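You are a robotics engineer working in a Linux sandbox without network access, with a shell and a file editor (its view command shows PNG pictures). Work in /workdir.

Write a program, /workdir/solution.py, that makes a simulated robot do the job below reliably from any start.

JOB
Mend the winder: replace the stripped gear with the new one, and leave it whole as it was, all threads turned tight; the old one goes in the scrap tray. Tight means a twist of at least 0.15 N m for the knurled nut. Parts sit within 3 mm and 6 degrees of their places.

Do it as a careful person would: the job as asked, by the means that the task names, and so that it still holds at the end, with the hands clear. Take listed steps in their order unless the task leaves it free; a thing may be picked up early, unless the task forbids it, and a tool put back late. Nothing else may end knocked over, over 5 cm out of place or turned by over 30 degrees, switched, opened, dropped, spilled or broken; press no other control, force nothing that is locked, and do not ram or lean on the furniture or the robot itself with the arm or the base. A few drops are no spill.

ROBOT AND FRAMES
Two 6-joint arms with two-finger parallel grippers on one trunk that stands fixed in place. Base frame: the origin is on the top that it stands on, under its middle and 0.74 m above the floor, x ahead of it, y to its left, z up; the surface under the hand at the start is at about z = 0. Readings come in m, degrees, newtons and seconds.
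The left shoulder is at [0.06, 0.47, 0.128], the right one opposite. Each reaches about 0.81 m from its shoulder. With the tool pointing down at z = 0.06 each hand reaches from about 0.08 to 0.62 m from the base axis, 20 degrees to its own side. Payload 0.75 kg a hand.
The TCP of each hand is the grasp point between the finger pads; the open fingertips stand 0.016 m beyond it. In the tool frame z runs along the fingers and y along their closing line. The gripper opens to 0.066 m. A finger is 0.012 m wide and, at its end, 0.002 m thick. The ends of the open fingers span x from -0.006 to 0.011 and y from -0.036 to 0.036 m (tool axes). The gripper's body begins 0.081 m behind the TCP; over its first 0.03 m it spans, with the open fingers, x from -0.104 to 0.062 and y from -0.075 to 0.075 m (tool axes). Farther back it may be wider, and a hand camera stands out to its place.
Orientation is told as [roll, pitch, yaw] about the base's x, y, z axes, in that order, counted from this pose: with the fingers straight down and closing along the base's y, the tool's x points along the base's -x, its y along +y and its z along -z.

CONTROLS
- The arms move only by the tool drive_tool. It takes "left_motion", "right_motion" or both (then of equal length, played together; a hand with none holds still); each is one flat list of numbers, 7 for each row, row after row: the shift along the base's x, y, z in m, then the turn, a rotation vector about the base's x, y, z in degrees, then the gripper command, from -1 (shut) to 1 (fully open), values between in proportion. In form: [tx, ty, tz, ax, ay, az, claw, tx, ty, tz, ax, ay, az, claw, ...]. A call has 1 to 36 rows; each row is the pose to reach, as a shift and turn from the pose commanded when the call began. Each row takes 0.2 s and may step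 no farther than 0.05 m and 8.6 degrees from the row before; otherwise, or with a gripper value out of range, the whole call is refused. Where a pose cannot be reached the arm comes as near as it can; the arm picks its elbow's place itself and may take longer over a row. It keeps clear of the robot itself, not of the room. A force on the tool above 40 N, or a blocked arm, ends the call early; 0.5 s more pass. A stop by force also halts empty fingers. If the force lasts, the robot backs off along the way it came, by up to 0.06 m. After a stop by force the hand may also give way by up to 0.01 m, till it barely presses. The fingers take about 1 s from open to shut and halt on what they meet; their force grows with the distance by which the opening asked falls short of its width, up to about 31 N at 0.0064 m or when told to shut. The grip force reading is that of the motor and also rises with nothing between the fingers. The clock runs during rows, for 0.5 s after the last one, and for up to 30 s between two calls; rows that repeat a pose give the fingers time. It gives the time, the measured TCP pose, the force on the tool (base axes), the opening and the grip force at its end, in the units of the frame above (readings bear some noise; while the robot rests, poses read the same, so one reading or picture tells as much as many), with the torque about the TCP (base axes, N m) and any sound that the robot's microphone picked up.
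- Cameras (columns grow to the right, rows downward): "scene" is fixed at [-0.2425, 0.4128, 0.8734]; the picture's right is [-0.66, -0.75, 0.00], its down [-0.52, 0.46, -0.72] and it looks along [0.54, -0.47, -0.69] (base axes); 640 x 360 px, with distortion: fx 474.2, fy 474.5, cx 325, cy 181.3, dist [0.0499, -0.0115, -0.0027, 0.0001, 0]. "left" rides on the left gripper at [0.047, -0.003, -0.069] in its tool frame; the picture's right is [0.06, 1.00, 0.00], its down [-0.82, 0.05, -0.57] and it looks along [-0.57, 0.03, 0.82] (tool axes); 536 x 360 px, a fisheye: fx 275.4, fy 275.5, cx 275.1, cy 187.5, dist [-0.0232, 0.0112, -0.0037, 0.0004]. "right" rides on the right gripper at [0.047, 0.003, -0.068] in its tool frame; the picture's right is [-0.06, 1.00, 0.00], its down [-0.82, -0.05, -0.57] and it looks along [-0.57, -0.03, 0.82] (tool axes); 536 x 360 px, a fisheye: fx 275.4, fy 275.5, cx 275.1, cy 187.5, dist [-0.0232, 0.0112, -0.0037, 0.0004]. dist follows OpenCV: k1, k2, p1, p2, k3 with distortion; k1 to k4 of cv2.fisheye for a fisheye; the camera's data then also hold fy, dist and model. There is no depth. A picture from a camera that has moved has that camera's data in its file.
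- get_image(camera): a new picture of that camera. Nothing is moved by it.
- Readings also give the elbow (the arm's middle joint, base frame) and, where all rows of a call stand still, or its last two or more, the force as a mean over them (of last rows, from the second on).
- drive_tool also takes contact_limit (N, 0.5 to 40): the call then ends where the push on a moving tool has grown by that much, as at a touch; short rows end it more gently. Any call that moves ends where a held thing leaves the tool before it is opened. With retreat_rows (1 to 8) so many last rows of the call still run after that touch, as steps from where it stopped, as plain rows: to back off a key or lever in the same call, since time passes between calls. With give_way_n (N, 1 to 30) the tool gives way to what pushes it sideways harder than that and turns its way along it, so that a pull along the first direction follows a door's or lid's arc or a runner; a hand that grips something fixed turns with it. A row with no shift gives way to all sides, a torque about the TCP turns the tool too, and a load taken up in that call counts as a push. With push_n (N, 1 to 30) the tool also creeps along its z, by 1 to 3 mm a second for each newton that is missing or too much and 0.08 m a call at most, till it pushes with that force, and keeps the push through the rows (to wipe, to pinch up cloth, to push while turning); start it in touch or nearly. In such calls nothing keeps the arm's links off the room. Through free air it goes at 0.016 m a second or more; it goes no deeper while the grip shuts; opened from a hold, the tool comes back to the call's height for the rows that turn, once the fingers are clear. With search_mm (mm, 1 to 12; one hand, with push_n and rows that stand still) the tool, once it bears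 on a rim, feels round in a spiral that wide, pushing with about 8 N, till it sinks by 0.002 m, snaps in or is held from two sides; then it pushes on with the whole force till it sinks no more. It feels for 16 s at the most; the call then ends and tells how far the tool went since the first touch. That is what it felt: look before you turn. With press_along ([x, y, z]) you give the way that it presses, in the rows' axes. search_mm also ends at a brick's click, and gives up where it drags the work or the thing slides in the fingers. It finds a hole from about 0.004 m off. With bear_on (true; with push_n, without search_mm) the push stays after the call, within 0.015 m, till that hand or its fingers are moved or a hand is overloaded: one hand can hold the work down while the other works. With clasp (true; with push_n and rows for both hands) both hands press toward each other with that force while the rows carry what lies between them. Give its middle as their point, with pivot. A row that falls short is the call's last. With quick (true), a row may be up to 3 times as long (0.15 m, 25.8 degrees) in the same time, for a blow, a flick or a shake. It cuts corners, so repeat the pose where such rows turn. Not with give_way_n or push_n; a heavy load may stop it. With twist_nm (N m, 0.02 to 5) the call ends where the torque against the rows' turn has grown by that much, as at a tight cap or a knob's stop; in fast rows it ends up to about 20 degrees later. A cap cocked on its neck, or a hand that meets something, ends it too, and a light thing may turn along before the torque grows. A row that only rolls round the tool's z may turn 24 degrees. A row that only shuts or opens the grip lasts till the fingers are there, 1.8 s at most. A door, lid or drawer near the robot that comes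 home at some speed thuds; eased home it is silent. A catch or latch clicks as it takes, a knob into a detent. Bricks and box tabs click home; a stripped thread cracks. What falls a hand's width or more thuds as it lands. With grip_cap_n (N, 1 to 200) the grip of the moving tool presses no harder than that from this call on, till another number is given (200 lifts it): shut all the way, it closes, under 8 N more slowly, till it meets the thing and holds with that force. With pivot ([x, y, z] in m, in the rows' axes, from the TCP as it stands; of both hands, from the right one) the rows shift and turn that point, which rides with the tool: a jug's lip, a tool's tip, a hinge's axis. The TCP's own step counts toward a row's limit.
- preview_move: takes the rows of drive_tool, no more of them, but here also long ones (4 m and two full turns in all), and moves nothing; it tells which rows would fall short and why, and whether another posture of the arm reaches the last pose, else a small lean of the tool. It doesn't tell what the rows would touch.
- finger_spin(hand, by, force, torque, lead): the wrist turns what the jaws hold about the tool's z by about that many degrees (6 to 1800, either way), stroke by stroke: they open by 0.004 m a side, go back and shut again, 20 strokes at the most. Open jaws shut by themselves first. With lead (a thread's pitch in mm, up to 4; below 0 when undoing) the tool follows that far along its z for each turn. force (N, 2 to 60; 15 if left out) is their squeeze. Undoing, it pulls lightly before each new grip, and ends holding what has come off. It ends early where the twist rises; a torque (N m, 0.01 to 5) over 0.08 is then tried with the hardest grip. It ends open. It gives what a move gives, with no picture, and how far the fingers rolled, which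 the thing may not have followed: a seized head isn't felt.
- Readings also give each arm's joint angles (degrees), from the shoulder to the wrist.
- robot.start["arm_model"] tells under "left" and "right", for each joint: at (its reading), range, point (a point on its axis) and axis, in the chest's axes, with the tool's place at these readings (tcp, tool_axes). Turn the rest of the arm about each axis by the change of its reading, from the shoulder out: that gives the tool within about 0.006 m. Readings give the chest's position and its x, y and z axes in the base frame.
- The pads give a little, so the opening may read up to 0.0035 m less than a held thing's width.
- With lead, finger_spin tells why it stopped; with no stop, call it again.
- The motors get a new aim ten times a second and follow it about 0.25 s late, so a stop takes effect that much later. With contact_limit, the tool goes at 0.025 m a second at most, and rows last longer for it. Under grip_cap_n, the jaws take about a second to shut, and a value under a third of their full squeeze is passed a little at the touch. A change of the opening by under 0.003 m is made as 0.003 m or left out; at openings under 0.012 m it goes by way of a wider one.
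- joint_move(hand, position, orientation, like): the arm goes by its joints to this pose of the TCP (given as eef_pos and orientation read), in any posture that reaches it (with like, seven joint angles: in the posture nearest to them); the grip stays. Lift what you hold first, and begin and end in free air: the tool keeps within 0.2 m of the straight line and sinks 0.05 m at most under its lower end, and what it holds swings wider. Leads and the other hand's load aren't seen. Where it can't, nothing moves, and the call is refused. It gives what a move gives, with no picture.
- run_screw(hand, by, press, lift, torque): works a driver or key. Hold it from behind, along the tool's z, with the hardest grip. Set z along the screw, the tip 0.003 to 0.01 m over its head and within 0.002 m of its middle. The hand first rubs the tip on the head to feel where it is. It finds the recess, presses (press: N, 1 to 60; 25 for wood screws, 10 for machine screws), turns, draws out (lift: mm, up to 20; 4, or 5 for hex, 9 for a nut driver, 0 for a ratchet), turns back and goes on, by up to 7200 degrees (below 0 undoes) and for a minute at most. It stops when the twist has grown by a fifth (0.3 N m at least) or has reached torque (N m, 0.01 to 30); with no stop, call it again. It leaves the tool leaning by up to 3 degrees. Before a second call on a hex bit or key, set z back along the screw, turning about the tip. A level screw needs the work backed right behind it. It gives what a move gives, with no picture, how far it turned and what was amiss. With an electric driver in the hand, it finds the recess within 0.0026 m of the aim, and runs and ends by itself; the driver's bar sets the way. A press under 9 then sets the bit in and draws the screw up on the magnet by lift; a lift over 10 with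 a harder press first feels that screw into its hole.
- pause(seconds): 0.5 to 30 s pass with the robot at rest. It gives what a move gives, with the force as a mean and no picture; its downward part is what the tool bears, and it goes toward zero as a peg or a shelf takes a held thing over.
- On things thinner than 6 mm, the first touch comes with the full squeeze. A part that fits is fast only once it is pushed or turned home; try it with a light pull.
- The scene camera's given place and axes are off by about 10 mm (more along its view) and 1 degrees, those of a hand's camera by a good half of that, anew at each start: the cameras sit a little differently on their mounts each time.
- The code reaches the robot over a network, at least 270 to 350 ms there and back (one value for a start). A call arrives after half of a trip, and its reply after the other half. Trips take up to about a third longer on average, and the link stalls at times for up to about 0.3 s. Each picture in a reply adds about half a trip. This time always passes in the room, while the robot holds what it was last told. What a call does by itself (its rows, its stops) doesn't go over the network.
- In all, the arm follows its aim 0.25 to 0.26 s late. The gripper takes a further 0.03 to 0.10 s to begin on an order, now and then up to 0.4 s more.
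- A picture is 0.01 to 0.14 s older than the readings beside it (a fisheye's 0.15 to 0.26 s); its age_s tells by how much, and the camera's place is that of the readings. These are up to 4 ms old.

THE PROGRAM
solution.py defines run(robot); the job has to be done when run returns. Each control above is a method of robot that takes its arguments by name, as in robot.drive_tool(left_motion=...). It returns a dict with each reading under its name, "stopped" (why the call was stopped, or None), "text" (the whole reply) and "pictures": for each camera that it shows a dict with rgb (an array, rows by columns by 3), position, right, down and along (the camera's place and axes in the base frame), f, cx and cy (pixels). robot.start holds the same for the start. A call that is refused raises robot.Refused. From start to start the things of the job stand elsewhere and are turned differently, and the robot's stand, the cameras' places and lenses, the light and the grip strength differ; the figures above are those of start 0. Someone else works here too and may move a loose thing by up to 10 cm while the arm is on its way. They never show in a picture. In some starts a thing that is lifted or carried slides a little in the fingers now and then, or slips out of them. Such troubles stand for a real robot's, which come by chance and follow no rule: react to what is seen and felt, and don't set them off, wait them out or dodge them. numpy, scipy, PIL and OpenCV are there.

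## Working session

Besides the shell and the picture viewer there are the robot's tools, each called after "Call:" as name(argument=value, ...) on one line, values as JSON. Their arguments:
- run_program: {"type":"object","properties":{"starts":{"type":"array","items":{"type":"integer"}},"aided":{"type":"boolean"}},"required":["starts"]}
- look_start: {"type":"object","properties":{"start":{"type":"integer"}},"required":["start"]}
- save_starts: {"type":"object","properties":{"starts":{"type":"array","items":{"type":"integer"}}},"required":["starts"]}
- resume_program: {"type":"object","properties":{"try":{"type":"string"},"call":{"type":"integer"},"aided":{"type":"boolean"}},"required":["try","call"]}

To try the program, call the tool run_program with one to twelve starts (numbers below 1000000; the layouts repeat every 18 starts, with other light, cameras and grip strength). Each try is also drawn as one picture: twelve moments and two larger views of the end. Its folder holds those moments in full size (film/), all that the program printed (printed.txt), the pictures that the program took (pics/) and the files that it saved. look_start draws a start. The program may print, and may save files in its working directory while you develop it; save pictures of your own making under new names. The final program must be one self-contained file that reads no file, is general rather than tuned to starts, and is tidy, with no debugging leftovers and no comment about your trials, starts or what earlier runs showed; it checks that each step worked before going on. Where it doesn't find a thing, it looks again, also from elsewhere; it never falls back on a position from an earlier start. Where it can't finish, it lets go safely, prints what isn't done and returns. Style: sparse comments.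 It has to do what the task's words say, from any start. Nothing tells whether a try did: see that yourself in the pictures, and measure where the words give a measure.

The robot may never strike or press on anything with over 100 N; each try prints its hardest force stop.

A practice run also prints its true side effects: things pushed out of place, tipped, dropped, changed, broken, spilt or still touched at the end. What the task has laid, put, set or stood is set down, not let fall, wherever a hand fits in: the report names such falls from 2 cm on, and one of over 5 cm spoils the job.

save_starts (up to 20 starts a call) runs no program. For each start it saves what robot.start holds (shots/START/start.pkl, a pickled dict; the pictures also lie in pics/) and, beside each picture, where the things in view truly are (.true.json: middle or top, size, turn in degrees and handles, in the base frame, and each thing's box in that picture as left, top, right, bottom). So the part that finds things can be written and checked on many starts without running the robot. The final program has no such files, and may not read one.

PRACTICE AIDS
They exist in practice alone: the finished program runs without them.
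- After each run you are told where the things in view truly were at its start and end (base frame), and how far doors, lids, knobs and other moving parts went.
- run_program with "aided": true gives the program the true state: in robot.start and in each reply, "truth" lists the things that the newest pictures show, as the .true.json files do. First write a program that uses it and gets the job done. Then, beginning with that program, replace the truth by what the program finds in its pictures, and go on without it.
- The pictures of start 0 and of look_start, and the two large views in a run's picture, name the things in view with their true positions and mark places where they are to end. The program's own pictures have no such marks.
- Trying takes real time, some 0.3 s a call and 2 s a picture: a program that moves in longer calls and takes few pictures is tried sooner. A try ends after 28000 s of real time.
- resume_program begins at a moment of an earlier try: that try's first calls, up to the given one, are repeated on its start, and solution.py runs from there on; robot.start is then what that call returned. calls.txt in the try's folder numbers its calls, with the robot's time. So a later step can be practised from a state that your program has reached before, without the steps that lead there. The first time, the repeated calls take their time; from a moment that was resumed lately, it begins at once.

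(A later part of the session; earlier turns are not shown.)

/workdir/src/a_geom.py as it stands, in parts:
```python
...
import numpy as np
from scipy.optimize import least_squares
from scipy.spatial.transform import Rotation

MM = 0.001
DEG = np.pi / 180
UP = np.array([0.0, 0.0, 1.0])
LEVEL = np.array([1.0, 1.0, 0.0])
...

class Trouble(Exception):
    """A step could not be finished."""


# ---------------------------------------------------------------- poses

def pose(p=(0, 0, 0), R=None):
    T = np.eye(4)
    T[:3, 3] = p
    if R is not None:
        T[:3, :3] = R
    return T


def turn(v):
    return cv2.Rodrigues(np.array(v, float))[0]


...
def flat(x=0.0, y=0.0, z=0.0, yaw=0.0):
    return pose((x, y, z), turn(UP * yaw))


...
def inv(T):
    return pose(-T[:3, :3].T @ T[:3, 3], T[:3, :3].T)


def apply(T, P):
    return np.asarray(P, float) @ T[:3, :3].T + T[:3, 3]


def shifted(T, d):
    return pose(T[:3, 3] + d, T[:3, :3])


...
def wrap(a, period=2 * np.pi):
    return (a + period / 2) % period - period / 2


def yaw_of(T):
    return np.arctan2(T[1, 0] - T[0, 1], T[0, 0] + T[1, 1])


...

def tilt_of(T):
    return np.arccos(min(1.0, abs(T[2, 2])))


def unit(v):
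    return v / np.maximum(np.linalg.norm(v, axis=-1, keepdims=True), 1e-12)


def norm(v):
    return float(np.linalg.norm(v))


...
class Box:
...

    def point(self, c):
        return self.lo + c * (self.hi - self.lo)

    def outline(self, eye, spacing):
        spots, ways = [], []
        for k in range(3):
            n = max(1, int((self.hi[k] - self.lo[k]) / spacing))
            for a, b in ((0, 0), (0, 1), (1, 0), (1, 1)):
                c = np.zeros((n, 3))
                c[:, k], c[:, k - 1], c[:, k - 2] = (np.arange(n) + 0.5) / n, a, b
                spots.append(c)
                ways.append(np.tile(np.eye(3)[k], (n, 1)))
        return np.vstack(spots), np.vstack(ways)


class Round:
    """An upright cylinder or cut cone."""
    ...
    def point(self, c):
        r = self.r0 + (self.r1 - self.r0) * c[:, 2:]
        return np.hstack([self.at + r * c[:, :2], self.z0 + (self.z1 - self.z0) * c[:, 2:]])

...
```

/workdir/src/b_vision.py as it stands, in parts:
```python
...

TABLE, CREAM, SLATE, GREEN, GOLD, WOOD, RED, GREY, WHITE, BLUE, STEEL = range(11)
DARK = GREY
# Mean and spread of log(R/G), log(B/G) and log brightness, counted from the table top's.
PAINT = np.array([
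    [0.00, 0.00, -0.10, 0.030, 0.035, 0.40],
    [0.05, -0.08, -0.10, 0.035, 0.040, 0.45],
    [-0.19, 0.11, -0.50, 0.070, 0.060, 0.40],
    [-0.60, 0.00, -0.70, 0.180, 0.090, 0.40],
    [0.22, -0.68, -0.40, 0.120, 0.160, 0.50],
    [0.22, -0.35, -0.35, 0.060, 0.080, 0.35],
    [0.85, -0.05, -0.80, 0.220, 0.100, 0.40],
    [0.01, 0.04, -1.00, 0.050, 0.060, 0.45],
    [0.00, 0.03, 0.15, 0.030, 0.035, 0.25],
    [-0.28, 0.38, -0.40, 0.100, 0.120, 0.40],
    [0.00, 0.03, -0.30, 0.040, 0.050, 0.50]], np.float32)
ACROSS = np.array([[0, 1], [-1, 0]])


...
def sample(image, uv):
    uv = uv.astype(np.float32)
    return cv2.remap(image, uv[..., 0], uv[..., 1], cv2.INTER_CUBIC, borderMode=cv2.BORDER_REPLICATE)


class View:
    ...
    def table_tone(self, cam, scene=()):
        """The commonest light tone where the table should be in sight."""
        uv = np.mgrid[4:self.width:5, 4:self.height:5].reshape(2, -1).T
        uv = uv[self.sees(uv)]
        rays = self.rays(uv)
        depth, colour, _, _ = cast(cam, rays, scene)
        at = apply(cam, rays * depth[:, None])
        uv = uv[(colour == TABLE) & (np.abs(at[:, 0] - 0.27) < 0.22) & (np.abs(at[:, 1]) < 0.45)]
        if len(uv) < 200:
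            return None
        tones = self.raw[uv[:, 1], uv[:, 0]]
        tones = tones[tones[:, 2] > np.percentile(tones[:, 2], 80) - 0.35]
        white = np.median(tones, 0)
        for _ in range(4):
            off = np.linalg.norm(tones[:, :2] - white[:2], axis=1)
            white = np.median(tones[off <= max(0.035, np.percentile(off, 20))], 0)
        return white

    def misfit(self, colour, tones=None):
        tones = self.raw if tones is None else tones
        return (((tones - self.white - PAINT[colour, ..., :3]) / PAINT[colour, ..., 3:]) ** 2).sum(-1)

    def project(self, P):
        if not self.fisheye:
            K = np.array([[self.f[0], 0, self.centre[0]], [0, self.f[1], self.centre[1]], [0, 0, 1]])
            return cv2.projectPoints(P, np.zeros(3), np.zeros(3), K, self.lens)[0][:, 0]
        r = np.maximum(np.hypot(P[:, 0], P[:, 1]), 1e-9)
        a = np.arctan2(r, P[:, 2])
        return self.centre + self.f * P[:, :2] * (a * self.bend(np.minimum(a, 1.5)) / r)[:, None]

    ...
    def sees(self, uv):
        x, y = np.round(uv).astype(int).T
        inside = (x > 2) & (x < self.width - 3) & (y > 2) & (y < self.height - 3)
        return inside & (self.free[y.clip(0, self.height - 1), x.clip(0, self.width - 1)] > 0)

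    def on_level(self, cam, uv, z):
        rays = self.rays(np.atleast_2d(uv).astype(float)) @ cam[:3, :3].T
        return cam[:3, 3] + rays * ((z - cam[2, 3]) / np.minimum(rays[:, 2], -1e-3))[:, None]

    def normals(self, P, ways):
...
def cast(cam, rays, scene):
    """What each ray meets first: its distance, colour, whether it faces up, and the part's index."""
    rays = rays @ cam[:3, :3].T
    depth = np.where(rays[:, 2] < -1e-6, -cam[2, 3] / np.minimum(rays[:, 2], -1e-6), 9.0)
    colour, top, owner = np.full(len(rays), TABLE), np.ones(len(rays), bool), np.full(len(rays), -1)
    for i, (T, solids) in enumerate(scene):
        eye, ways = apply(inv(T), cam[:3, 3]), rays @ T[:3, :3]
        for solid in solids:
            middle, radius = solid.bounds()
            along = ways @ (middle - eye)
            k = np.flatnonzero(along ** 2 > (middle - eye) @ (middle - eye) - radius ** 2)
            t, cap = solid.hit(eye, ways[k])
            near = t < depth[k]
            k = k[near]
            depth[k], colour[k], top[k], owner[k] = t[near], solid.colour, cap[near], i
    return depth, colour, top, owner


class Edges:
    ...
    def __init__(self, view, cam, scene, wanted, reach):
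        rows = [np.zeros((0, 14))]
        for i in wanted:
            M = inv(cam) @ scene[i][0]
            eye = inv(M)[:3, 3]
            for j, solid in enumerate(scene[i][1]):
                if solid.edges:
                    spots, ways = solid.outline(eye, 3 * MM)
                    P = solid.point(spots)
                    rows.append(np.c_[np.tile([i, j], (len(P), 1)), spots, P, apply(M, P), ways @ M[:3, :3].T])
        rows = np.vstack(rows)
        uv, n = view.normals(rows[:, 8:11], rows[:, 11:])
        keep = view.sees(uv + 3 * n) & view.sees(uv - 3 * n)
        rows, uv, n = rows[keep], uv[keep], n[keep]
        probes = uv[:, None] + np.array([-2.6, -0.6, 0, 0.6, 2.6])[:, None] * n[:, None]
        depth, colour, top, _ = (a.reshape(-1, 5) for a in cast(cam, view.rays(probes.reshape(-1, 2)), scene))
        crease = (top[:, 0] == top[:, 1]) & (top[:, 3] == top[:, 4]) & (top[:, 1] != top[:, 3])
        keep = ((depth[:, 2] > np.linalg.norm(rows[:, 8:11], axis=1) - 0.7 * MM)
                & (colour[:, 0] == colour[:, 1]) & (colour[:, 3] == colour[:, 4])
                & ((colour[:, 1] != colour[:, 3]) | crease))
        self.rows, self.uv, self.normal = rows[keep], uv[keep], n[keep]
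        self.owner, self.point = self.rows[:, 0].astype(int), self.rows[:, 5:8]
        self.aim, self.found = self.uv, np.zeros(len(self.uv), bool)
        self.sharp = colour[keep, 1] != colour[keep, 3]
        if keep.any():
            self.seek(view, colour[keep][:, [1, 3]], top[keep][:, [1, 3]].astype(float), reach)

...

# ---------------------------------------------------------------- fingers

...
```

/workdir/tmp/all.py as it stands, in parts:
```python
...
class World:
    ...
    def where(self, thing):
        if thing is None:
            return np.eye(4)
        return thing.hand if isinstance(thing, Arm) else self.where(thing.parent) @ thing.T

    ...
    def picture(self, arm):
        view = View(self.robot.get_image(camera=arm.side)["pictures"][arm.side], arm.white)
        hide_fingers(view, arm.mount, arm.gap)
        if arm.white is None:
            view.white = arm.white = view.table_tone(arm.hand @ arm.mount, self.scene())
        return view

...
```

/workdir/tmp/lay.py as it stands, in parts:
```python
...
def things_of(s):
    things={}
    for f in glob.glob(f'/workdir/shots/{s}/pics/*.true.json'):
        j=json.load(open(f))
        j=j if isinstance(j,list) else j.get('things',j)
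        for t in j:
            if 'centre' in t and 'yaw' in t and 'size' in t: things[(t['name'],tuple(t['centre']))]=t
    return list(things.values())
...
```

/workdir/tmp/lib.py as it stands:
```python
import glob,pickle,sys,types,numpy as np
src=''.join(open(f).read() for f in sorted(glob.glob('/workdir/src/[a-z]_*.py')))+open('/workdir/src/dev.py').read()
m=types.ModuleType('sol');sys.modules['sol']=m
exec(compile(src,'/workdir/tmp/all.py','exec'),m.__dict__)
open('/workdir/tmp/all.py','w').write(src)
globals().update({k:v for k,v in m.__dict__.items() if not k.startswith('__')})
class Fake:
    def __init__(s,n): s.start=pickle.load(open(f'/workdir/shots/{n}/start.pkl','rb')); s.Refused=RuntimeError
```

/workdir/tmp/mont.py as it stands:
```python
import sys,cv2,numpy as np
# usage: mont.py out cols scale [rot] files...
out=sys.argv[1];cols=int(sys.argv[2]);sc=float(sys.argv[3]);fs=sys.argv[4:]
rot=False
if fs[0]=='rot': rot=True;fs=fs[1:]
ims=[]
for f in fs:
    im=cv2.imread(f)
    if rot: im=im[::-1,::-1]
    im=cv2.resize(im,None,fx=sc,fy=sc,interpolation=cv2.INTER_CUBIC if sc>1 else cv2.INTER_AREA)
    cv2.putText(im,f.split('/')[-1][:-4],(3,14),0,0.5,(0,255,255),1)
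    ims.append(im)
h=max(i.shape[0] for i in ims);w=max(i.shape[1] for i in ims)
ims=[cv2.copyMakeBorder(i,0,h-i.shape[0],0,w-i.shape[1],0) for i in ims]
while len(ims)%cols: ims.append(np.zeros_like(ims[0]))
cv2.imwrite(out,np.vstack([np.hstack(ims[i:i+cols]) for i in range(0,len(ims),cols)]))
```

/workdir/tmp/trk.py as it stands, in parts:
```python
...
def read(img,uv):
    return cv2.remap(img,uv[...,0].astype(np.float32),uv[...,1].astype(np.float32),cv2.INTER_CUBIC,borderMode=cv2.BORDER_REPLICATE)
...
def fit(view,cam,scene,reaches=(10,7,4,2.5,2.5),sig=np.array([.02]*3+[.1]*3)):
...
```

```bash
cd /workdir && ls tmp/b | tr '\n' ' '; python tmp/mont.py tmp/a.png 2 0.85 tmp/b/10_3.jpg tmp/b/10_126.jpg tmp/b/10_134.jpg tmp/b/10_36.jpg
```

```text
10_101.jpg 10_103.jpg 10_105.jpg 10_107.jpg 10_109.jpg 10_111.jpg 10_113.jpg 10_118.jpg 10_120.jpg 10_122.jpg 10_124.jpg 10_126.jpg 10_128.jpg 10_130.jpg 10_132.jpg 10_134.jpg 10_14.jpg 10_17.jpg 10_22.jpg 10_24.jpg 10_26.jpg 10_28.jpg 10_3.jpg 10_31.jpg 10_36.jpg 10_39.jpg 10_5.jpg 10_7.jpg 28_109.jpg 28_11.jpg 28_111.jpg 28_118.jpg 28_120.jpg 28_122.jpg 28_124.jpg 28_126.jpg 28_131.jpg 28_133.jpg 28_135.jpg 28_137.jpg 28_139.jpg 28_14.jpg 28_141.jpg 28_143.jpg 28_145.jpg 28_147.jpg 28_19.jpg 28_21.jpg 28_23.jpg 28_26.jpg 28_29.jpg 28_3.jpg 28_34.jpg 28_37.jpg 28_5.jpg 28_7.jpg 46_110.jpg 46_112.jpg 46_114.jpg 46_116.jpg 46_118.jpg 46_120.jpg 46_122.jpg 46_127.jpg 46_129.jpg 46_131.jpg 46_133.jpg 46_135.jpg 46_137.jpg 46_139.jpg 46_14.jpg 46_141.jpg 46_143.jpg 46_17.jpg 46_22.jpg 46_24.jpg 46_26.jpg 46_3.jpg 46_33.jpg 46_36.jpg 46_41.jpg 46_44.jpg 46_5.jpg 46_7.jpg 
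```

View /workdir/tmp/a.png

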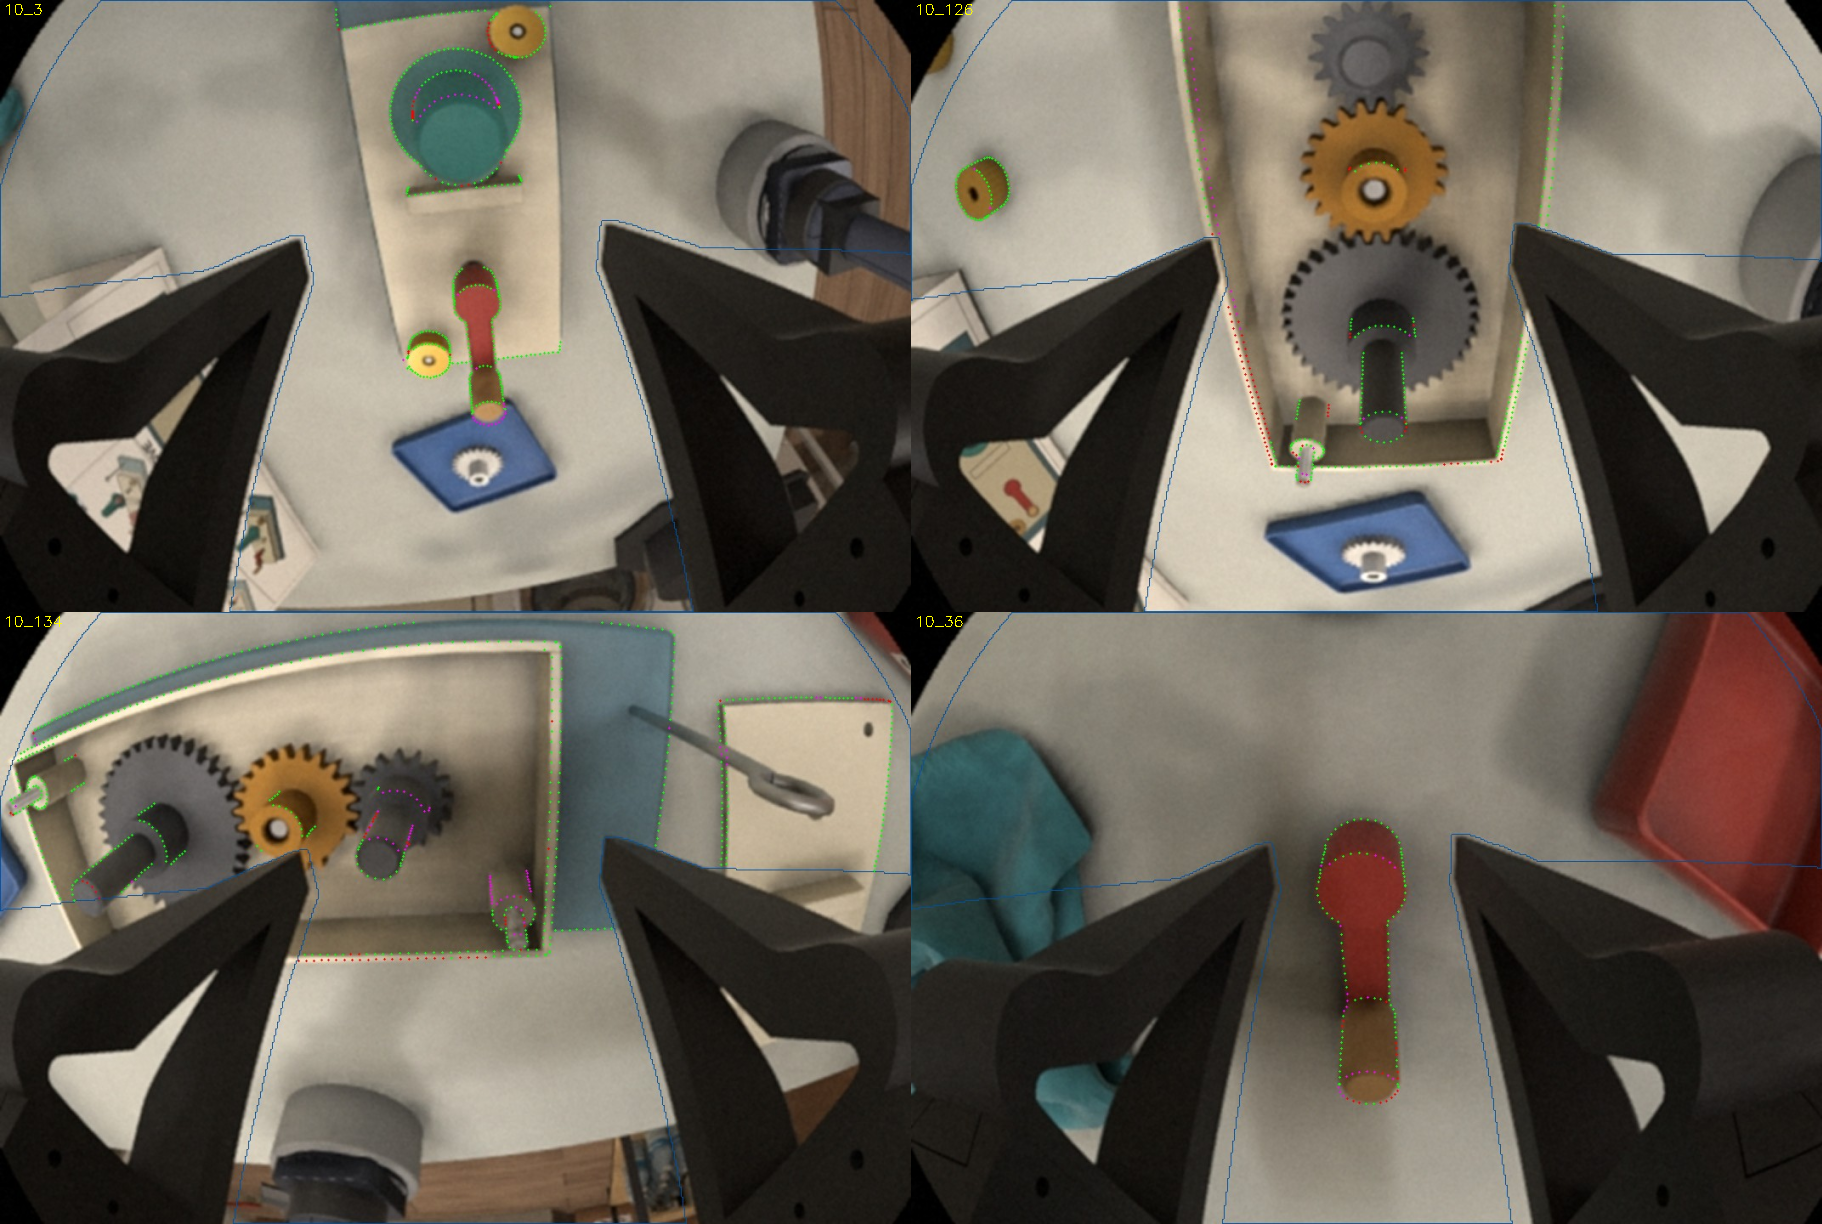

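```bash
cd /workdir && cp -r src tmp/src_old && python - <<'E'
s=open('src/a_geom.py').read()
s=s.replace('''from scipy.optimize import least_squares
''','''from scipy import ndimage
''')
s=s.replace('''class Trouble(Exception):
    """A step could not be finished."""
''','''class Trouble(Exception):
    """A step could not be finished."""


class Setback(Trouble):
    """A step went wrong in a way that a fresh attempt may mend."""
''')
s=s.replace('''def tilt_of(T):
    return np.arccos(min(1.0, abs(T[2, 2])))
''','''def tilt_of(T):
    return np.arccos(np.clip(T[2, 2], -1, 1))


def pitched(angle):
    return pose(R=turn([0, angle, 0]))
''')
s=s.replace('''    def point(self, c):
        return self.lo + c * (self.hi - self.lo)
''','''    def point(self, c):
        return self.lo + c * (self.hi - self.lo)

    def cloud(self):
        counts = 2 + ((self.hi - self.lo) / (15 * MM)).astype(int)
        return self.point(np.indices(counts).reshape(3, -1).T / (counts - 1))
''')
s=s.replace('''    def outline(self, eye, spacing):
        spots, ways = [], []
        for level, radius''','''    def cloud(self):
        a, z = np.mgrid[0:2 * np.pi:17j, 0:1:4j].reshape(2, -1)
        return self.point(np.c_[np.cos(a), np.sin(a), z])

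    def outline(self, eye, spacing):
        spots, ways = [], []
        for level, radius''')
s+='''

class Bore(Round):
    """A hole's mouth: it is shaded like a wall."""

    def __init__(self, colour, x, y, z, radius):
        super().__init__(colour, x, y, z, z + 0.05, radius)

    def hit(self, eye, rays):
        return super().hit(eye, rays)[0], np.zeros(len(rays), bool)
'''
open('src/a_geom.py','w').write(s)

s=open('src/b_vision.py').read()
s=s.replace("TABLE, CREAM, SLATE, GREEN, GOLD, WOOD, RED, GREY, WHITE, BLUE, STEEL = range(11)\nDARK = GREY","TABLE, CREAM, WHITE, STEEL, GREY, SLATE, GREEN, BLUE, GOLD, ORANGE, WOOD, RED = range(12)")
a=s.index("PAINT = np.array(["); b=s.index("ACROSS =")
s=s[:a]+'''PAINT = np.array([
    [0.00, 0.00, -0.10, 0.030, 0.035, 0.40],
    [0.05, -0.08, -0.10, 0.035, 0.040, 0.45],
    [0.00, 0.02, 0.05, 0.030, 0.040, 0.35],
    [0.00, 0.03, -0.30, 0.040, 0.050, 0.50],
    [0.01, 0.04, -1.00, 0.050, 0.060, 0.45],
    [-0.19, 0.11, -0.50, 0.070, 0.060, 0.40],
    [-0.60, 0.00, -0.70, 0.180, 0.090, 0.40],
    [-0.33, 0.45, -0.50, 0.120, 0.130, 0.40],
    [0.22, -0.68, -0.40, 0.120, 0.160, 0.50],
    [0.35, -0.73, -0.70, 0.080, 0.150, 0.45],
    [0.22, -0.35, -0.35, 0.060, 0.080, 0.35],
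    [0.85, -0.05, -0.80, 0.220, 0.100, 0.40]], np.float32)
'''+s[b:]
s=s.replace('''        probes = uv[:, None] + np.array([-2.6, -0.6, 0, 0.6, 2.6])[:, None] * n[:, None]
        depth, colour, top, _ = (a.reshape(-1, 5) for a in cast(cam, view.rays(probes.reshape(-1, 2)), scene))
        crease = (top[:, 0] == top[:, 1]) & (top[:, 3] == top[:, 4]) & (top[:, 1] != top[:, 3])
        keep = ((depth[:, 2] > np.linalg.norm(rows[:, 8:11], axis=1) - 0.7 * MM)
                & (colour[:, 0] == colour[:, 1]) & (colour[:, 3] == colour[:, 4])
                & ((colour[:, 1] != colour[:, 3]) | crease))
''','''        wide = max(3.5, 0.7 * reach)
        probes = uv[:, None] + np.array([-wide, -0.6, 0, 0.6, wide])[:, None] * n[:, None]
        depth, colour, top = (a.reshape(-1, 5) for a in cast(cam, view.rays(probes.reshape(-1, 2)), scene))
        even = (top[:, 0] == top[:, 1]) & (top[:, 3] == top[:, 4])
        vivid = colour[:, [1, 3]].max(1) > STEEL
        keep = ((depth[:, 2] > np.linalg.norm(rows[:, 8:11], axis=1) - 0.7 * MM)
                & (colour[:, 0] == colour[:, 1]) & (colour[:, 3] == colour[:, 4])
                & np.where(colour[:, 1] != colour[:, 3], vivid | even, even & (top[:, 1] != top[:, 3])))
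''')
s=s.replace('''        self.sharp = colour[keep, 1] != colour[keep, 3]
''','')
s=s.replace('''    """What each ray meets first: its distance, colour, whether it faces up, and the part's index."""''','''    """What each ray meets first: its distance, its colour and whether it faces up."""''')
s=s.replace('''    colour, top, owner = np.full(len(rays), TABLE), np.ones(len(rays), bool), np.full(len(rays), -1)
    for i, (T, solids) in enumerate(scene):''','''    colour, top = np.full(len(rays), TABLE), np.ones(len(rays), bool)
    for T, solids in scene:''')
s=s.replace('''            t, cap = solid.hit(eye, ways[k])
            near = t < depth[k]
            k = k[near]
            depth[k], colour[k], top[k], owner[k] = t[near], solid.colour, cap[near], i
    return depth, colour, top, owner''','''            t, cap = solid.hit(eye, ways[k])
            near = t < depth[k]
            k = k[near]
            depth[k], colour[k], top[k] = t[near], solid.colour, cap[near]
    return depth, colour, top''')
s=s.replace("depth, colour, _, _ = cast(cam, rays, scene)","depth, colour, _ = cast(cam, rays, scene)")
s=s.replace('''    def on_level(self, cam, uv, z):
        rays = self.rays(np.atleast_2d(uv).astype(float)) @ cam[:3, :3].T
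        return cam[:3, 3] + rays * ((z - cam[2, 3]) / np.minimum(rays[:, 2], -1e-3))[:, None]
''','''    def tones_at(self, cam, points):
        """The tones at a grid of points, and whether each is in the picture."""
        P = apply(inv(cam), points.reshape(-1, 3))
        uv = self.project(P * [1, 1, 0] + UP * np.maximum(P[:, 2:], 0.01))
        shape = points.shape[:2]
        return sample(self.raw, uv.reshape(*shape, 2)), (self.sees(uv) & (P[:, 2] > 0.01)).reshape(shape)
''')
s=s.replace('''    def misfit(self, colour, tones=None):
        tones = self.raw if tones is None else tones
''','''    def misfit(self, colour, tones):
''')
a=s.index("# ---------------------------------------------------------------- fingers")
s=s[:a]+'''def tooth_phase(view, cam, T, teeth, scene, play=0.0):
    """For a gear whose face lies around T: the pose with a gap on its x axis, and how clear the teeth are."""
    a = np.arange(8 * teeth) * 2 * np.pi / (8 * teeth)
    ring, pitch = np.c_[np.cos(a), np.sin(a), 0 * a], teeth * MM
    near = apply(inv(cam) @ T, ring * pitch)
    clear = cast(cam, unit(near), scene)[0] > np.linalg.norm(near, axis=1) - 6 * MM
    shifts = np.mgrid[-play:play + 1e-6:0.2 * MM, -play:play + 1e-6:0.2 * MM, 0:1].reshape(3, -1).T
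    rim, seen = view.tones_at(cam, apply(T, shifts[:, None] + ring * (pitch - 0.3 * MM)))
    face, _ = view.tones_at(cam, apply(T, shifts[:, None] + ring * (pitch - 4 * MM)))
    gaps, use = np.minimum(np.linalg.norm(rim - face, axis=-1), 0.35), clear & seen.all(0)
    wave = ((gaps - ndimage.uniform_filter1d(gaps, 8, mode="wrap")) * use) @ np.exp(1j * teeth * a)
    k = np.abs(wave).argmax()
    return T @ flat(*shifts[k], np.angle(wave[k]) / teeth), abs(wave[k]) / max(use.sum(), len(a) / 3)


class Search:
    """A patch of the table as a picture shows it, in which a thing is sought by its colours and shape."""

    def __init__(self, view, cam, others, thing, centre, span):
        self.cam, self.others, self.thing = cam, others, thing
        cloud = np.vstack([apply(T, solid.cloud()) for T, solids in thing for solid in solids])
        self.middle = (cloud.min(0) + cloud.max(0)) / 2
        radius = np.linalg.norm(cloud - self.middle, axis=1).max()
        self.cell = max(radius / 24, 0.8 * norm(cam[:3, 3] - centre) / view.f[0])
        self.half, self.play = int(1.8 * radius / self.cell) + 3, int(0.7 * radius / self.cell) + 1
        self.border = self.half + self.play
        n = int(span / self.cell) + self.border
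        self.grid = centre * LEVEL + UP * min(self.middle[2], 0.03) + np.moveaxis(
            np.mgrid[-n:n + 1, -n:n + 1, 0:1][..., 0], 0, -1) * self.cell
        self.rays = unit(apply(inv(cam), self.grid))
        tones, seen = view.tones_at(cam, self.grid)
        behind = cast(cam, self.rays.reshape(-1, 3), others)[1].reshape(seen.shape)
        rival = np.minimum(np.minimum(view.misfit(TABLE, tones), view.misfit(behind, tones)), 12)
        colours = {solid.colour for _, solids in thing for solid in solids}
        self.odds = {c: (((rival - view.misfit(c, tones)) / 6).clip(-1, 1) * seen).astype(np.float32) for c in colours}
        self.alike = np.maximum(np.max(list(self.odds.values()), 0), 0)
        self.blur = 0.4 * radius / self.cell

    def seeds(self, count):
        b = self.border
        blobs = cv2.GaussianBlur(self.alike, (0, 0), self.blur)
        blobs = (blobs - 0.7 * cv2.GaussianBlur(self.alike, (0, 0), 2.5 * self.blur))[b:-b, b:-b]
        peaks = np.argwhere((blobs == ndimage.maximum_filter(blobs, int(3 * self.blur) + 1)) & (blobs > 0.01))
        return sorted(peaks + b, key=lambda at: -blobs[tuple(at - b)])[:count]

    def match(self, at, rest, yaw):
        """The score, cell, pose and share of fitting area for the thing lying one way near a cell."""
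        def window(image, half):
            return image[at[0] - half:at[0] + half + 1, at[1] - half:at[1] + half + 1]

        eye, ray = self.cam[:3, 3], self.rays[tuple(at)]
        way, T = self.cam[:3, :3] @ ray, flat(yaw=yaw) @ rest
        ground = eye[2] + way[2] * cast(self.cam, ray[None], self.others)[0][0]
        middle = apply(T, self.middle)
        level = middle[2] + ground * (ground < 0.052)
        T = shifted(T, eye + way * (level - eye[2]) / way[2] - middle)
        rays = window(self.rays, self.half)
        colour = cast(self.cam, rays.reshape(-1, 3), [(T @ M, s) for M, s in self.thing])[1].reshape(rays.shape[:2])
        inside = colour != TABLE
        halo = ndimage.binary_dilation(inside, iterations=max(2, self.half // 8)) & ~inside
        pairs = [(odds, colour == c) for c, odds in self.odds.items()] + [(-self.alike, halo)]
        score = sum(cv2.matchTemplate(window(odds, self.border), mask.astype(np.float32), cv2.TM_CCORR)
                    for odds, mask in pairs)
        step = np.array(np.unravel_index(score.argmax(), score.shape)) - self.play
        shift = np.r_[step * self.cell * (eye[2] - level) / (eye[2] - self.grid[0, 0, 2]), 0]
        at = (at + step).clip(self.border, len(self.grid) - self.border - 1)
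        return score.max(), at, shifted(T, shift), score.max() / max(inside.sum(), 1)

    def best(self, rests):
        """rests: the ways it may lie, each with the turn after which it looks the same. Gives a pose and its fit."""
        found = []
        for seed in self.seeds(5):
            for rest, period in rests:
                trials = [(self.match(seed, rest, yaw), yaw) for yaw in np.arange(0, period or 0.1, 15 * DEG)]
                (_, at, _, _), yaw = max(trials, key=lambda trial: trial[0][0])
                fine = np.arange(-10, 11, 2.5) * DEG if period else [0]
                found += [self.match(at, rest, yaw + d) for d in fine]
        return max(found, key=lambda f: f[0] * np.clip(f[3], 0, 1))[2:] if found else (None, 0)


'''+s[a:]
open('src/b_vision.py','w').write(s)
E
cat > src/c_model.py <<'E'


# ---------------------------------------------------------------- the parts, in mm; the winder's x runs from crank to cone

def slack(xy, z, tilt, yaw):
    return np.array([xy * MM, xy * MM, z * MM, tilt * DEG, tilt * DEG, yaw * DEG])


FIXED = slack(0, 0, 0, 0)
TEETH, GEAR_FACE = 22, 8 * MM
NEIGHBOURS = ((-55 * MM, 36), (41 * MM, 16))
PAD = np.array([0, 0, 8 * MM])


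class Part:
    """
    home: its place on the winder. period: the turn after which it looks the same, 0 if it is round.
    grip: x, height and yaw of the finger pads on it. width: what the closed fingers then read.
    mouths: its heights on the way home at which a shaft, pin, stud or tooth has to enter.
    """

    def __init__(self, name, solids, home=(0, 0, 0), period=0, grip=(0, 0, 0), width=0, mouths=(), rest=np.eye(4)):
        self.name, self.solids, self.period, self.rest = name, solids, period * DEG, rest
        self.home, self.width, self.mouths = pose(np.array(home) * MM), width * MM, np.array(mouths) * MM
        self.grip = flat(grip[0] * MM, 0, grip[1] * MM, grip[2] * DEG)
        self.cloud = np.vstack([solid.cloud() for solid in solids])
        self.place(None, None, FIXED)

    def place(self, parent, T, loose):
        """parent carries the part (None is the table); loose is how far T may be off, in the parent's axes."""
        self.parent, self.T, self.slack = parent, T, loose


def tray(colour, x0, x1, y, foot, floor, top, wall):
    walls = [((x0, -y), (x1, wall - y)), ((x0, y - wall), (x1, y)), ((x0, -y), (x0 + wall, y)), ((x1 - wall, -y), (x1, y))]
    return [Box(colour, (x0, -y, foot), (x1, y, floor), edges=False)] + [Box(colour, (*a, foot), (*b, top)) for a, b in walls]


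def make_parts():
    body = [Box(SLATE, (-134.4, -59.6, 3.5), (134.4, 59.6, 17.2)), *tray(CREAM, -120, 90, 51.5, 17.2, 18, 44, 3),
            Round(GREY, -55, 0, 18, 26, 36, edges=False), Round(GREY, -55, 0, 20, 43.5, 11.8), Round(GREY, -55, 0, 20, 78.5, 6.7),
            Round(GREY, 41, 0, 18, 26, 16, edges=False), Round(GREY, 41, 0, 20, 43, 9.5), Round(GREY, 41, 0, 20, 70, 5.8),
            Round(STEEL, 3, 0, 10, 41, 3), Round(STEEL, 115, 30, 17, 98, 1.5, edges=False),
            Box(STEEL, (113, 20, 98), (117, 40, 117), edges=False)]
    for x, y in ((77, -33), (-106, 33)):
        body += [Round(CREAM, x, y, 10, 43.9, 7), Round(STEEL, x, y, 40, 61, 3)]
    cover = [Box(CREAM, (-105, -51.5, 0), (105, 51.5, 4.9)), Box(CREAM, (4.5, -29.6, 3), (15.3, 29.6, 21))]
    crank = [Round(RED, 0, 0, 0, 22, 11.8), Box(RED, (-49, -6.9, 14), (0, 6.9, 20)), Round(WOOD, -49.2, 0, 20.5, 51, 8.7)]
    cone = [Round(GREEN, 0, 0, 0, 15, 12, edges=False), Round(GREEN, 0, 0, 15, 18, 29.9), Round(GREEN, 0, 0, 18, 94, 19.8, 14.5)]

    def nut(name, x, y):
        return Part(name, [Round(GOLD, 0, 0, 0, 13.8, 13.1)], (x, y, 49), 0, (0, 11, 0), 24.4, [61])

    def gear(name, colour):
        solids = [Round(colour, 0, 0, 0, 8, 22, edges=False), Round(colour, 0, 0, 8, 25, 9), Bore(colour, 0, 0, 25, 4.5)]
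        return Part(name, solids, (3, 0, 18), 0, (0, 19, 0), 16.6, [70, 41, 26])

    parts = [
        Part("winder", body, period=360),
        Part("cone", cone, (41, 0, 56), 0, (0, 61, 0), 33.6, [70]),
        Part("crank", crank, (-55, 0, 64), 360, (0, 11, 180), 22.7, [78.5],
             flat(-12 * MM) @ pitched(-19 * DEG) @ flat(12 * MM)),
        nut("cone nut", 77, -33),
        nut("crank nut", -106, 33),
        Part("cover", cover, (-15, 0, 44), 360, (9.9, 16, 90), 11.2, [78.5, 70, 61]),
        gear("old gear", ORANGE),
        gear("new gear", WHITE),
        Part("scrap tray", tray(RED, -65, 65, 55, 0, 4, 35, 4), period=180),
        Part("spares tray", tray(BLUE, -60, 60, 60, 0, 4, 14, 4), period=90)]
    return parts
E
cat > tmp/t5.py <<'E'
from lib import *
from lay import things_of
import time
P=make_parts(); W=P[0]
thing=[(np.eye(4),W.solids)]+[(p.home,p.solids) for p in P[1:6]]
for n in range(36):
    r=Fake(n); v=View(r.start['pictures']['scene']); cam=v.told; v.white=v.table_tone(cam)
    tr={t['name']:t for t in things_of(n%18)+things_of(n%18+18)+things_of(n)}
    t0=time.time(); out=[]; others=[]
    for nm,th,per in (('yarn winder',thing,2*np.pi),('scrap tray',[(np.eye(4),P[8].solids)],np.pi),('blue spares tray',[(np.eye(4),P[9].solids)],np.pi/2)):
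        T,f=Search(v,cam,others,th,np.array([0.28,0,0]),0.45).best([(np.eye(4),per)])
        t=tr.get(nm) or tr['new gear']
        if T is None: out.append('none'); continue
        others.append((T,sum([s for _,s in th],[])) if len(th)==1 else (T,W.solids))
        out.append('%s %4.0f %4.0f %4.0f f%.2f'%(nm[:5],*((T[:2,3]-t['centre'][:2])/MM),wrap(yaw_of(T)-t['yaw']*DEG,per)/DEG,f))
    print(n,' | '.join(out),'%.1fs'%(time.time()-t0))
E
PYTHONPATH=$PYTHONPATH:tmp python tmp/t5.py
```

```text
0 yarn   -26    1   -2 f0.64 | scrap  -32    8    1 f0.91 | blue   -16   -3   -2 f0.69 3.0s
1 yarn  -486  260  142 f0.00 | scrap   13   -9   -1 f0.89 | blue     0  -25  -10 f-0.13 3.1s
2 yarn  -530  314  116 f0.00 | scrap   25  -25   -1 f0.93 | blue    18  -17   -1 f0.74 3.2s
3 yarn    -5   10   -1 f0.69 | scrap   -6   10    0 f0.93 | blue    -7    8    0 f0.58 3.1s
4 yarn     1  -10   -2 f0.63 | scrap   -0  -11   -2 f0.84 | blue   360 -547  -35 f0.18 3.1s
5 yarn     2   -1    0 f0.66 | scrap    4   -6    0 f0.95 | blue    -2   -8    2 f0.34 3.0s
6 yarn   488  645   90 f0.01 | scrap  -11   42    2 f0.89 | blue    -5   25    1 f0.69 2.9s
7 yarn    -1  -16   -1 f0.66 | scrap   -1  -17    0 f0.94 | blue    -6  -11   -1 f0.72 2.7s
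8 yarn    10  -18    1 f0.44 | scrap   15  -24    0 f0.95 | blue     9  -13   -1 f0.71 2.8s
9 yarn    -3    5   -1 f0.68 | scrap    2    0   -0 f0.81 | blue   331 -441  -33 f0.15 3.1s
10 yarn     2  -23   -0 f0.69 | scrap    6  -38   -1 f0.91 | blue   337 -556  -25 f0.24 2.7s
11 yarn    17  -22    0 f0.70 | scrap   20  -32    0 f0.93 | blue    14  -20   -1 f0.72 2.7s
12 yarn    -3   -3    0 f0.55 | scrap    1   -7    2 f0.90 | blue    -5   -8    1 f0.74 2.3s
13 yarn    -1  -12    1 f0.53 | scrap   -4  -14    0 f0.90 | blue     2  -14    1 f0.69 3.0s
14 yarn    17   -1    1 f0.66 | scrap   19   -2    0 f0.96 | blue    18    2   -2 f0.72 2.9s
15 yarn     9    6   -2 f0.64 | scrap    3    7   -1 f0.92 | blue    10    2   -0 f0.72 3.0s
16 yarn    -9   -9   -1 f0.69 | scrap   -6  -15    1 f0.93 | blue   -13  -13    2 f0.39 2.8s
17 yarn     6  -18   -1 f0.42 | scrap    5  -22    0 f0.88 | blue     2  -16    0 f0.05 2.8s
18 yarn     0   12    0 f0.54 | scrap    1    8    1 f0.94 | blue    -2   11    1 f0.71 3.0s
19 yarn  -506  307  132 f0.00 | scrap   13  -34   -1 f0.91 | blue    18  -32    0 f0.48 2.6s
20 yarn    45   11    1 f0.58 | scrap   43    0   -1 f0.30 | blue    50   25    2 f0.45 2.6s
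21 yarn  -623  373  114 f0.00 | scrap   -6   17    3 f0.85 | blue     8   -3   -2 f0.66 2.9s
22 yarn   -24  -19    1 f0.60 | scrap  -29  -22   -2 f0.83 | blue   -20  -14    0 f0.66 3.0s
23 yarn     4  -35    0 f0.57 | scrap   11  -52   -2 f0.92 | blue     2  -26    2 f0.71 2.9s
24 yarn   -10  -24    0 f0.66 | scrap  -11  -31   -1 f0.96 | blue    -9  -28    0 f0.71 2.7s
25 yarn    20  -64   -1 f0.56 | scrap   17  -72   -2 f0.94 | blue   360 -607  -29 f0.28 2.5s
26 yarn   181  615   98 f0.00 | scrap   30  -35    0 f0.94 | blue    23  -17   -1 f0.74 2.6s
27 yarn   627 -362   -3 f0.02 | scrap -426  214  -23 f0.20 | blue     5  -19   -1 f0.66 2.6s
28 yarn    -0   14   -0 f0.62 | scrap    6    9   -1 f0.92 | blue     3   15    0 f0.72 2.4s
29 yarn  -570  254  142 f0.00 | scrap   13   29    0 f0.90 | blue     7   26    2 f0.72 2.5s
30 yarn     9  -11   -2 f0.42 | scrap    8  -18    0 f0.89 | blue   357 -540  -34 f0.23 2.6s
31 yarn   -23   14   -2 f0.41 | scrap  -21   11    3 f0.87 | blue   -23   11    1 f0.66 2.6s
32 yarn  -525  387  154 f0.00 | scrap   -2  -13    0 f0.94 | blue   305 -477   -2 f0.25 2.5s
33 yarn   -22    2    0 f0.58 | scrap  -26   -0   -1 f0.94 | blue   -14   -2   -0 f0.69 2.5s
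34 yarn  -394  323  169 f0.00 | scrap   12   25    3 f0.90 | blue     5   18    2 f0.73 2.4s
35 yarn  -432  579 -118 f0.00 | scrap    5   36    2 f0.86 | blue     6   27   -2 f0.02 2.6s
```

```bash
cd /workdir && python - <<'E'
s=open('src/b_vision.py').read()
s=s.replace('''        self.blur = 0.4 * radius / self.cell
''','''        self.key, self.blur = np.maximum(self.odds[thing[0][1][0].colour], 0), 0.4 * radius / self.cell
''')
s=s.replace('''        blobs = cv2.GaussianBlur(self.alike, (0, 0), self.blur)
        blobs = (blobs - 0.7 * cv2.GaussianBlur(self.alike, (0, 0), 2.5 * self.blur))[b:-b, b:-b]
''','''        near, far = (cv2.GaussianBlur(self.key, (0, 0), k * self.blur) for k in (1, 2.5))
        blobs = (near - 0.7 * far)[b:-b, b:-b]
''')
s=s.replace('''        tones, seen = view.tones_at(cam, self.grid)
''','''        tones, seen = view.tones_at(cam, self.grid)
        seen &= view.misfit(GREY, tones - [0, 0, 1] * np.minimum(tones - view.white + 1, 0)) > 4
''')
open('src/b_vision.py','w').write(s)
E
PYTHONPATH=$PYTHONPATH:tmp python tmp/t5.py | cut -c1-100; python tmp/mont.py tmp/a.png 3 0.93 shots/{27,20,35,25,30,31}/pics/000_scene.png
```

```text
0 yarn   -26    1   -2 f0.70 | scrap  -32    8   -2 f0.92 | blue   -16    0   -2 f0.72 2.8s
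1 yarn    13   -9   -1 f0.74 | scrap   13   -9   -1 f0.89 | blue    11  -11    0 f0.35 2.6s
2 yarn    21  -21   -2 f0.62 | scrap   25  -25   -1 f0.93 | blue    18  -17   -1 f0.74 2.7s
3 yarn    -5   10   -1 f0.72 | scrap   -6   10    0 f0.93 | blue   -10   11    0 f0.66 2.3s
4 yarn     1  -10   -2 f0.67 | scrap   -0  -11   -2 f0.86 | blue     5   -7    0 f0.48 2.7s
5 yarn     2   -1    0 f0.71 | scrap    4   -6    0 f0.95 | blue    -2   -4   -1 f0.53 3.1s
6 yarn   -10   30   -2 f0.60 | scrap  -11   45    2 f0.90 | blue    -5   25    1 f0.71 3.1s
7 yarn    -1  -16   -1 f0.71 | scrap   -1  -17    0 f0.95 | blue    -6  -11   -1 f0.73 2.7s
8 yarn    10  -18    1 f0.50 | scrap   15  -24    0 f0.95 | blue     5   -9    2 f0.75 3.3s
9 yarn   515  560 -118 f0.00 | scrap    2    0   -0 f0.83 | blue    -2    6   -1 f0.42 3.5s
10 yarn     2  -23   -0 f0.73 | scrap    6  -34   -1 f0.91 | blue     3  -20    0 f0.45 3.3s
11 yarn    17  -22    0 f0.76 | scrap   20  -32    0 f0.93 | blue    14  -20   -1 f0.74 2.9s
12 yarn    -3   -3    0 f0.59 | scrap    1   -7    2 f0.91 | blue    -5   -8    1 f0.76 3.3s
13 yarn    -1  -12   -2 f0.62 | scrap   -4  -10    0 f0.91 | blue    -2  -14    1 f0.73 3.1s
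14 yarn    17   -1    1 f0.73 | scrap   19   -2    0 f0.96 | blue    18    6   -2 f0.73 3.2s
15 yarn     9    6   -2 f0.65 | scrap    3    7   -1 f0.93 | blue    10    2   -0 f0.74 2.6s
16 yarn    -9   -9   -1 f0.71 | scrap  -10  -15    1 f0.93 | blue    -9  -10   -0 f0.54 3.4s
17 yarn    -0  -11   -1 f0.62 | scrap    5  -18    0 f0.88 | blue    -1  -12    0 f0.43 2.8s
18 yarn     0   12    0 f0.63 | scrap    1    8    1 f0.95 | blue    -2   11    1 f0.71 3.5s
19 yarn    13  -28   -1 f0.70 | scrap   13  -31   -1 f0.92 | blue    18  -28    0 f0.60 3.1s
20 yarn    26  -35   81 f-0.26 | scrap   65  -29  -43 f0.39 | blue    46   25   -1 f0.49 3.4s
21 yarn    -4    5   -1 f0.60 | scrap  -10   17    3 f0.87 | blue     4    1   -2 f0.71 3.3s
22 yarn   -24  -19    1 f0.63 | scrap  -29  -22   -2 f0.85 | blue   -23  -14    0 f0.71 3.2s
23 yarn     4  -35    0 f0.64 | scrap   11  -52   -2 f0.93 | blue     2  -26    2 f0.74 3.3s
24 yarn   -10  -24    0 f0.71 | scrap  -11  -31   -1 f0.96 | blue    -9  -25    0 f0.73 3.1s
25 yarn    20  -58   -1 f0.67 | scrap   17  -72   -2 f0.94 | blue    19  -50   -1 f0.33 2.4s
26 yarn    19  -21   -2 f0.50 | scrap   30  -35    0 f0.95 | blue    23  -17   -1 f0.75 3.1s
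27 yarn     6  -12   -1 f0.63 | scrap    5  -11   -3 f0.48 | blue     5  -19   -1 f0.69 2.8s
28 yarn    -0   14   -0 f0.67 | scrap    6    9   -1 f0.92 | blue     3   15    0 f0.73 3.1s
29 yarn     8   31    0 f0.67 | scrap   13   29    0 f0.90 | blue     3   26    2 f0.73 3.2s
30 yarn    29    2  178 f0.04 | scrap    8  -18    0 f0.89 | blue     5   -1    1 f0.35 3.0s
31 yarn   -16    7    3 f0.57 | scrap  -21   11    3 f0.88 | blue   -27   11    1 f0.71 3.4s
32 yarn    -3  -10    1 f0.71 | scrap   -2  -13    0 f0.94 | blue    -3   -9   -2 f0.40 3.2s
33 yarn   -22    2    0 f0.63 | scrap  -26   -0   -1 f0.94 | blue   -14    2   -0 f0.71 2.9s
34 yarn     7   20    1 f0.72 | scrap   12   25    1 f0.91 | blue     5   18    2 f0.73 3.1s
35 yarn    -2   30   -3 f0.40 | scrap    5   40    2 f0.88 | blue     2   27   -2 f0.42 2.8s
```

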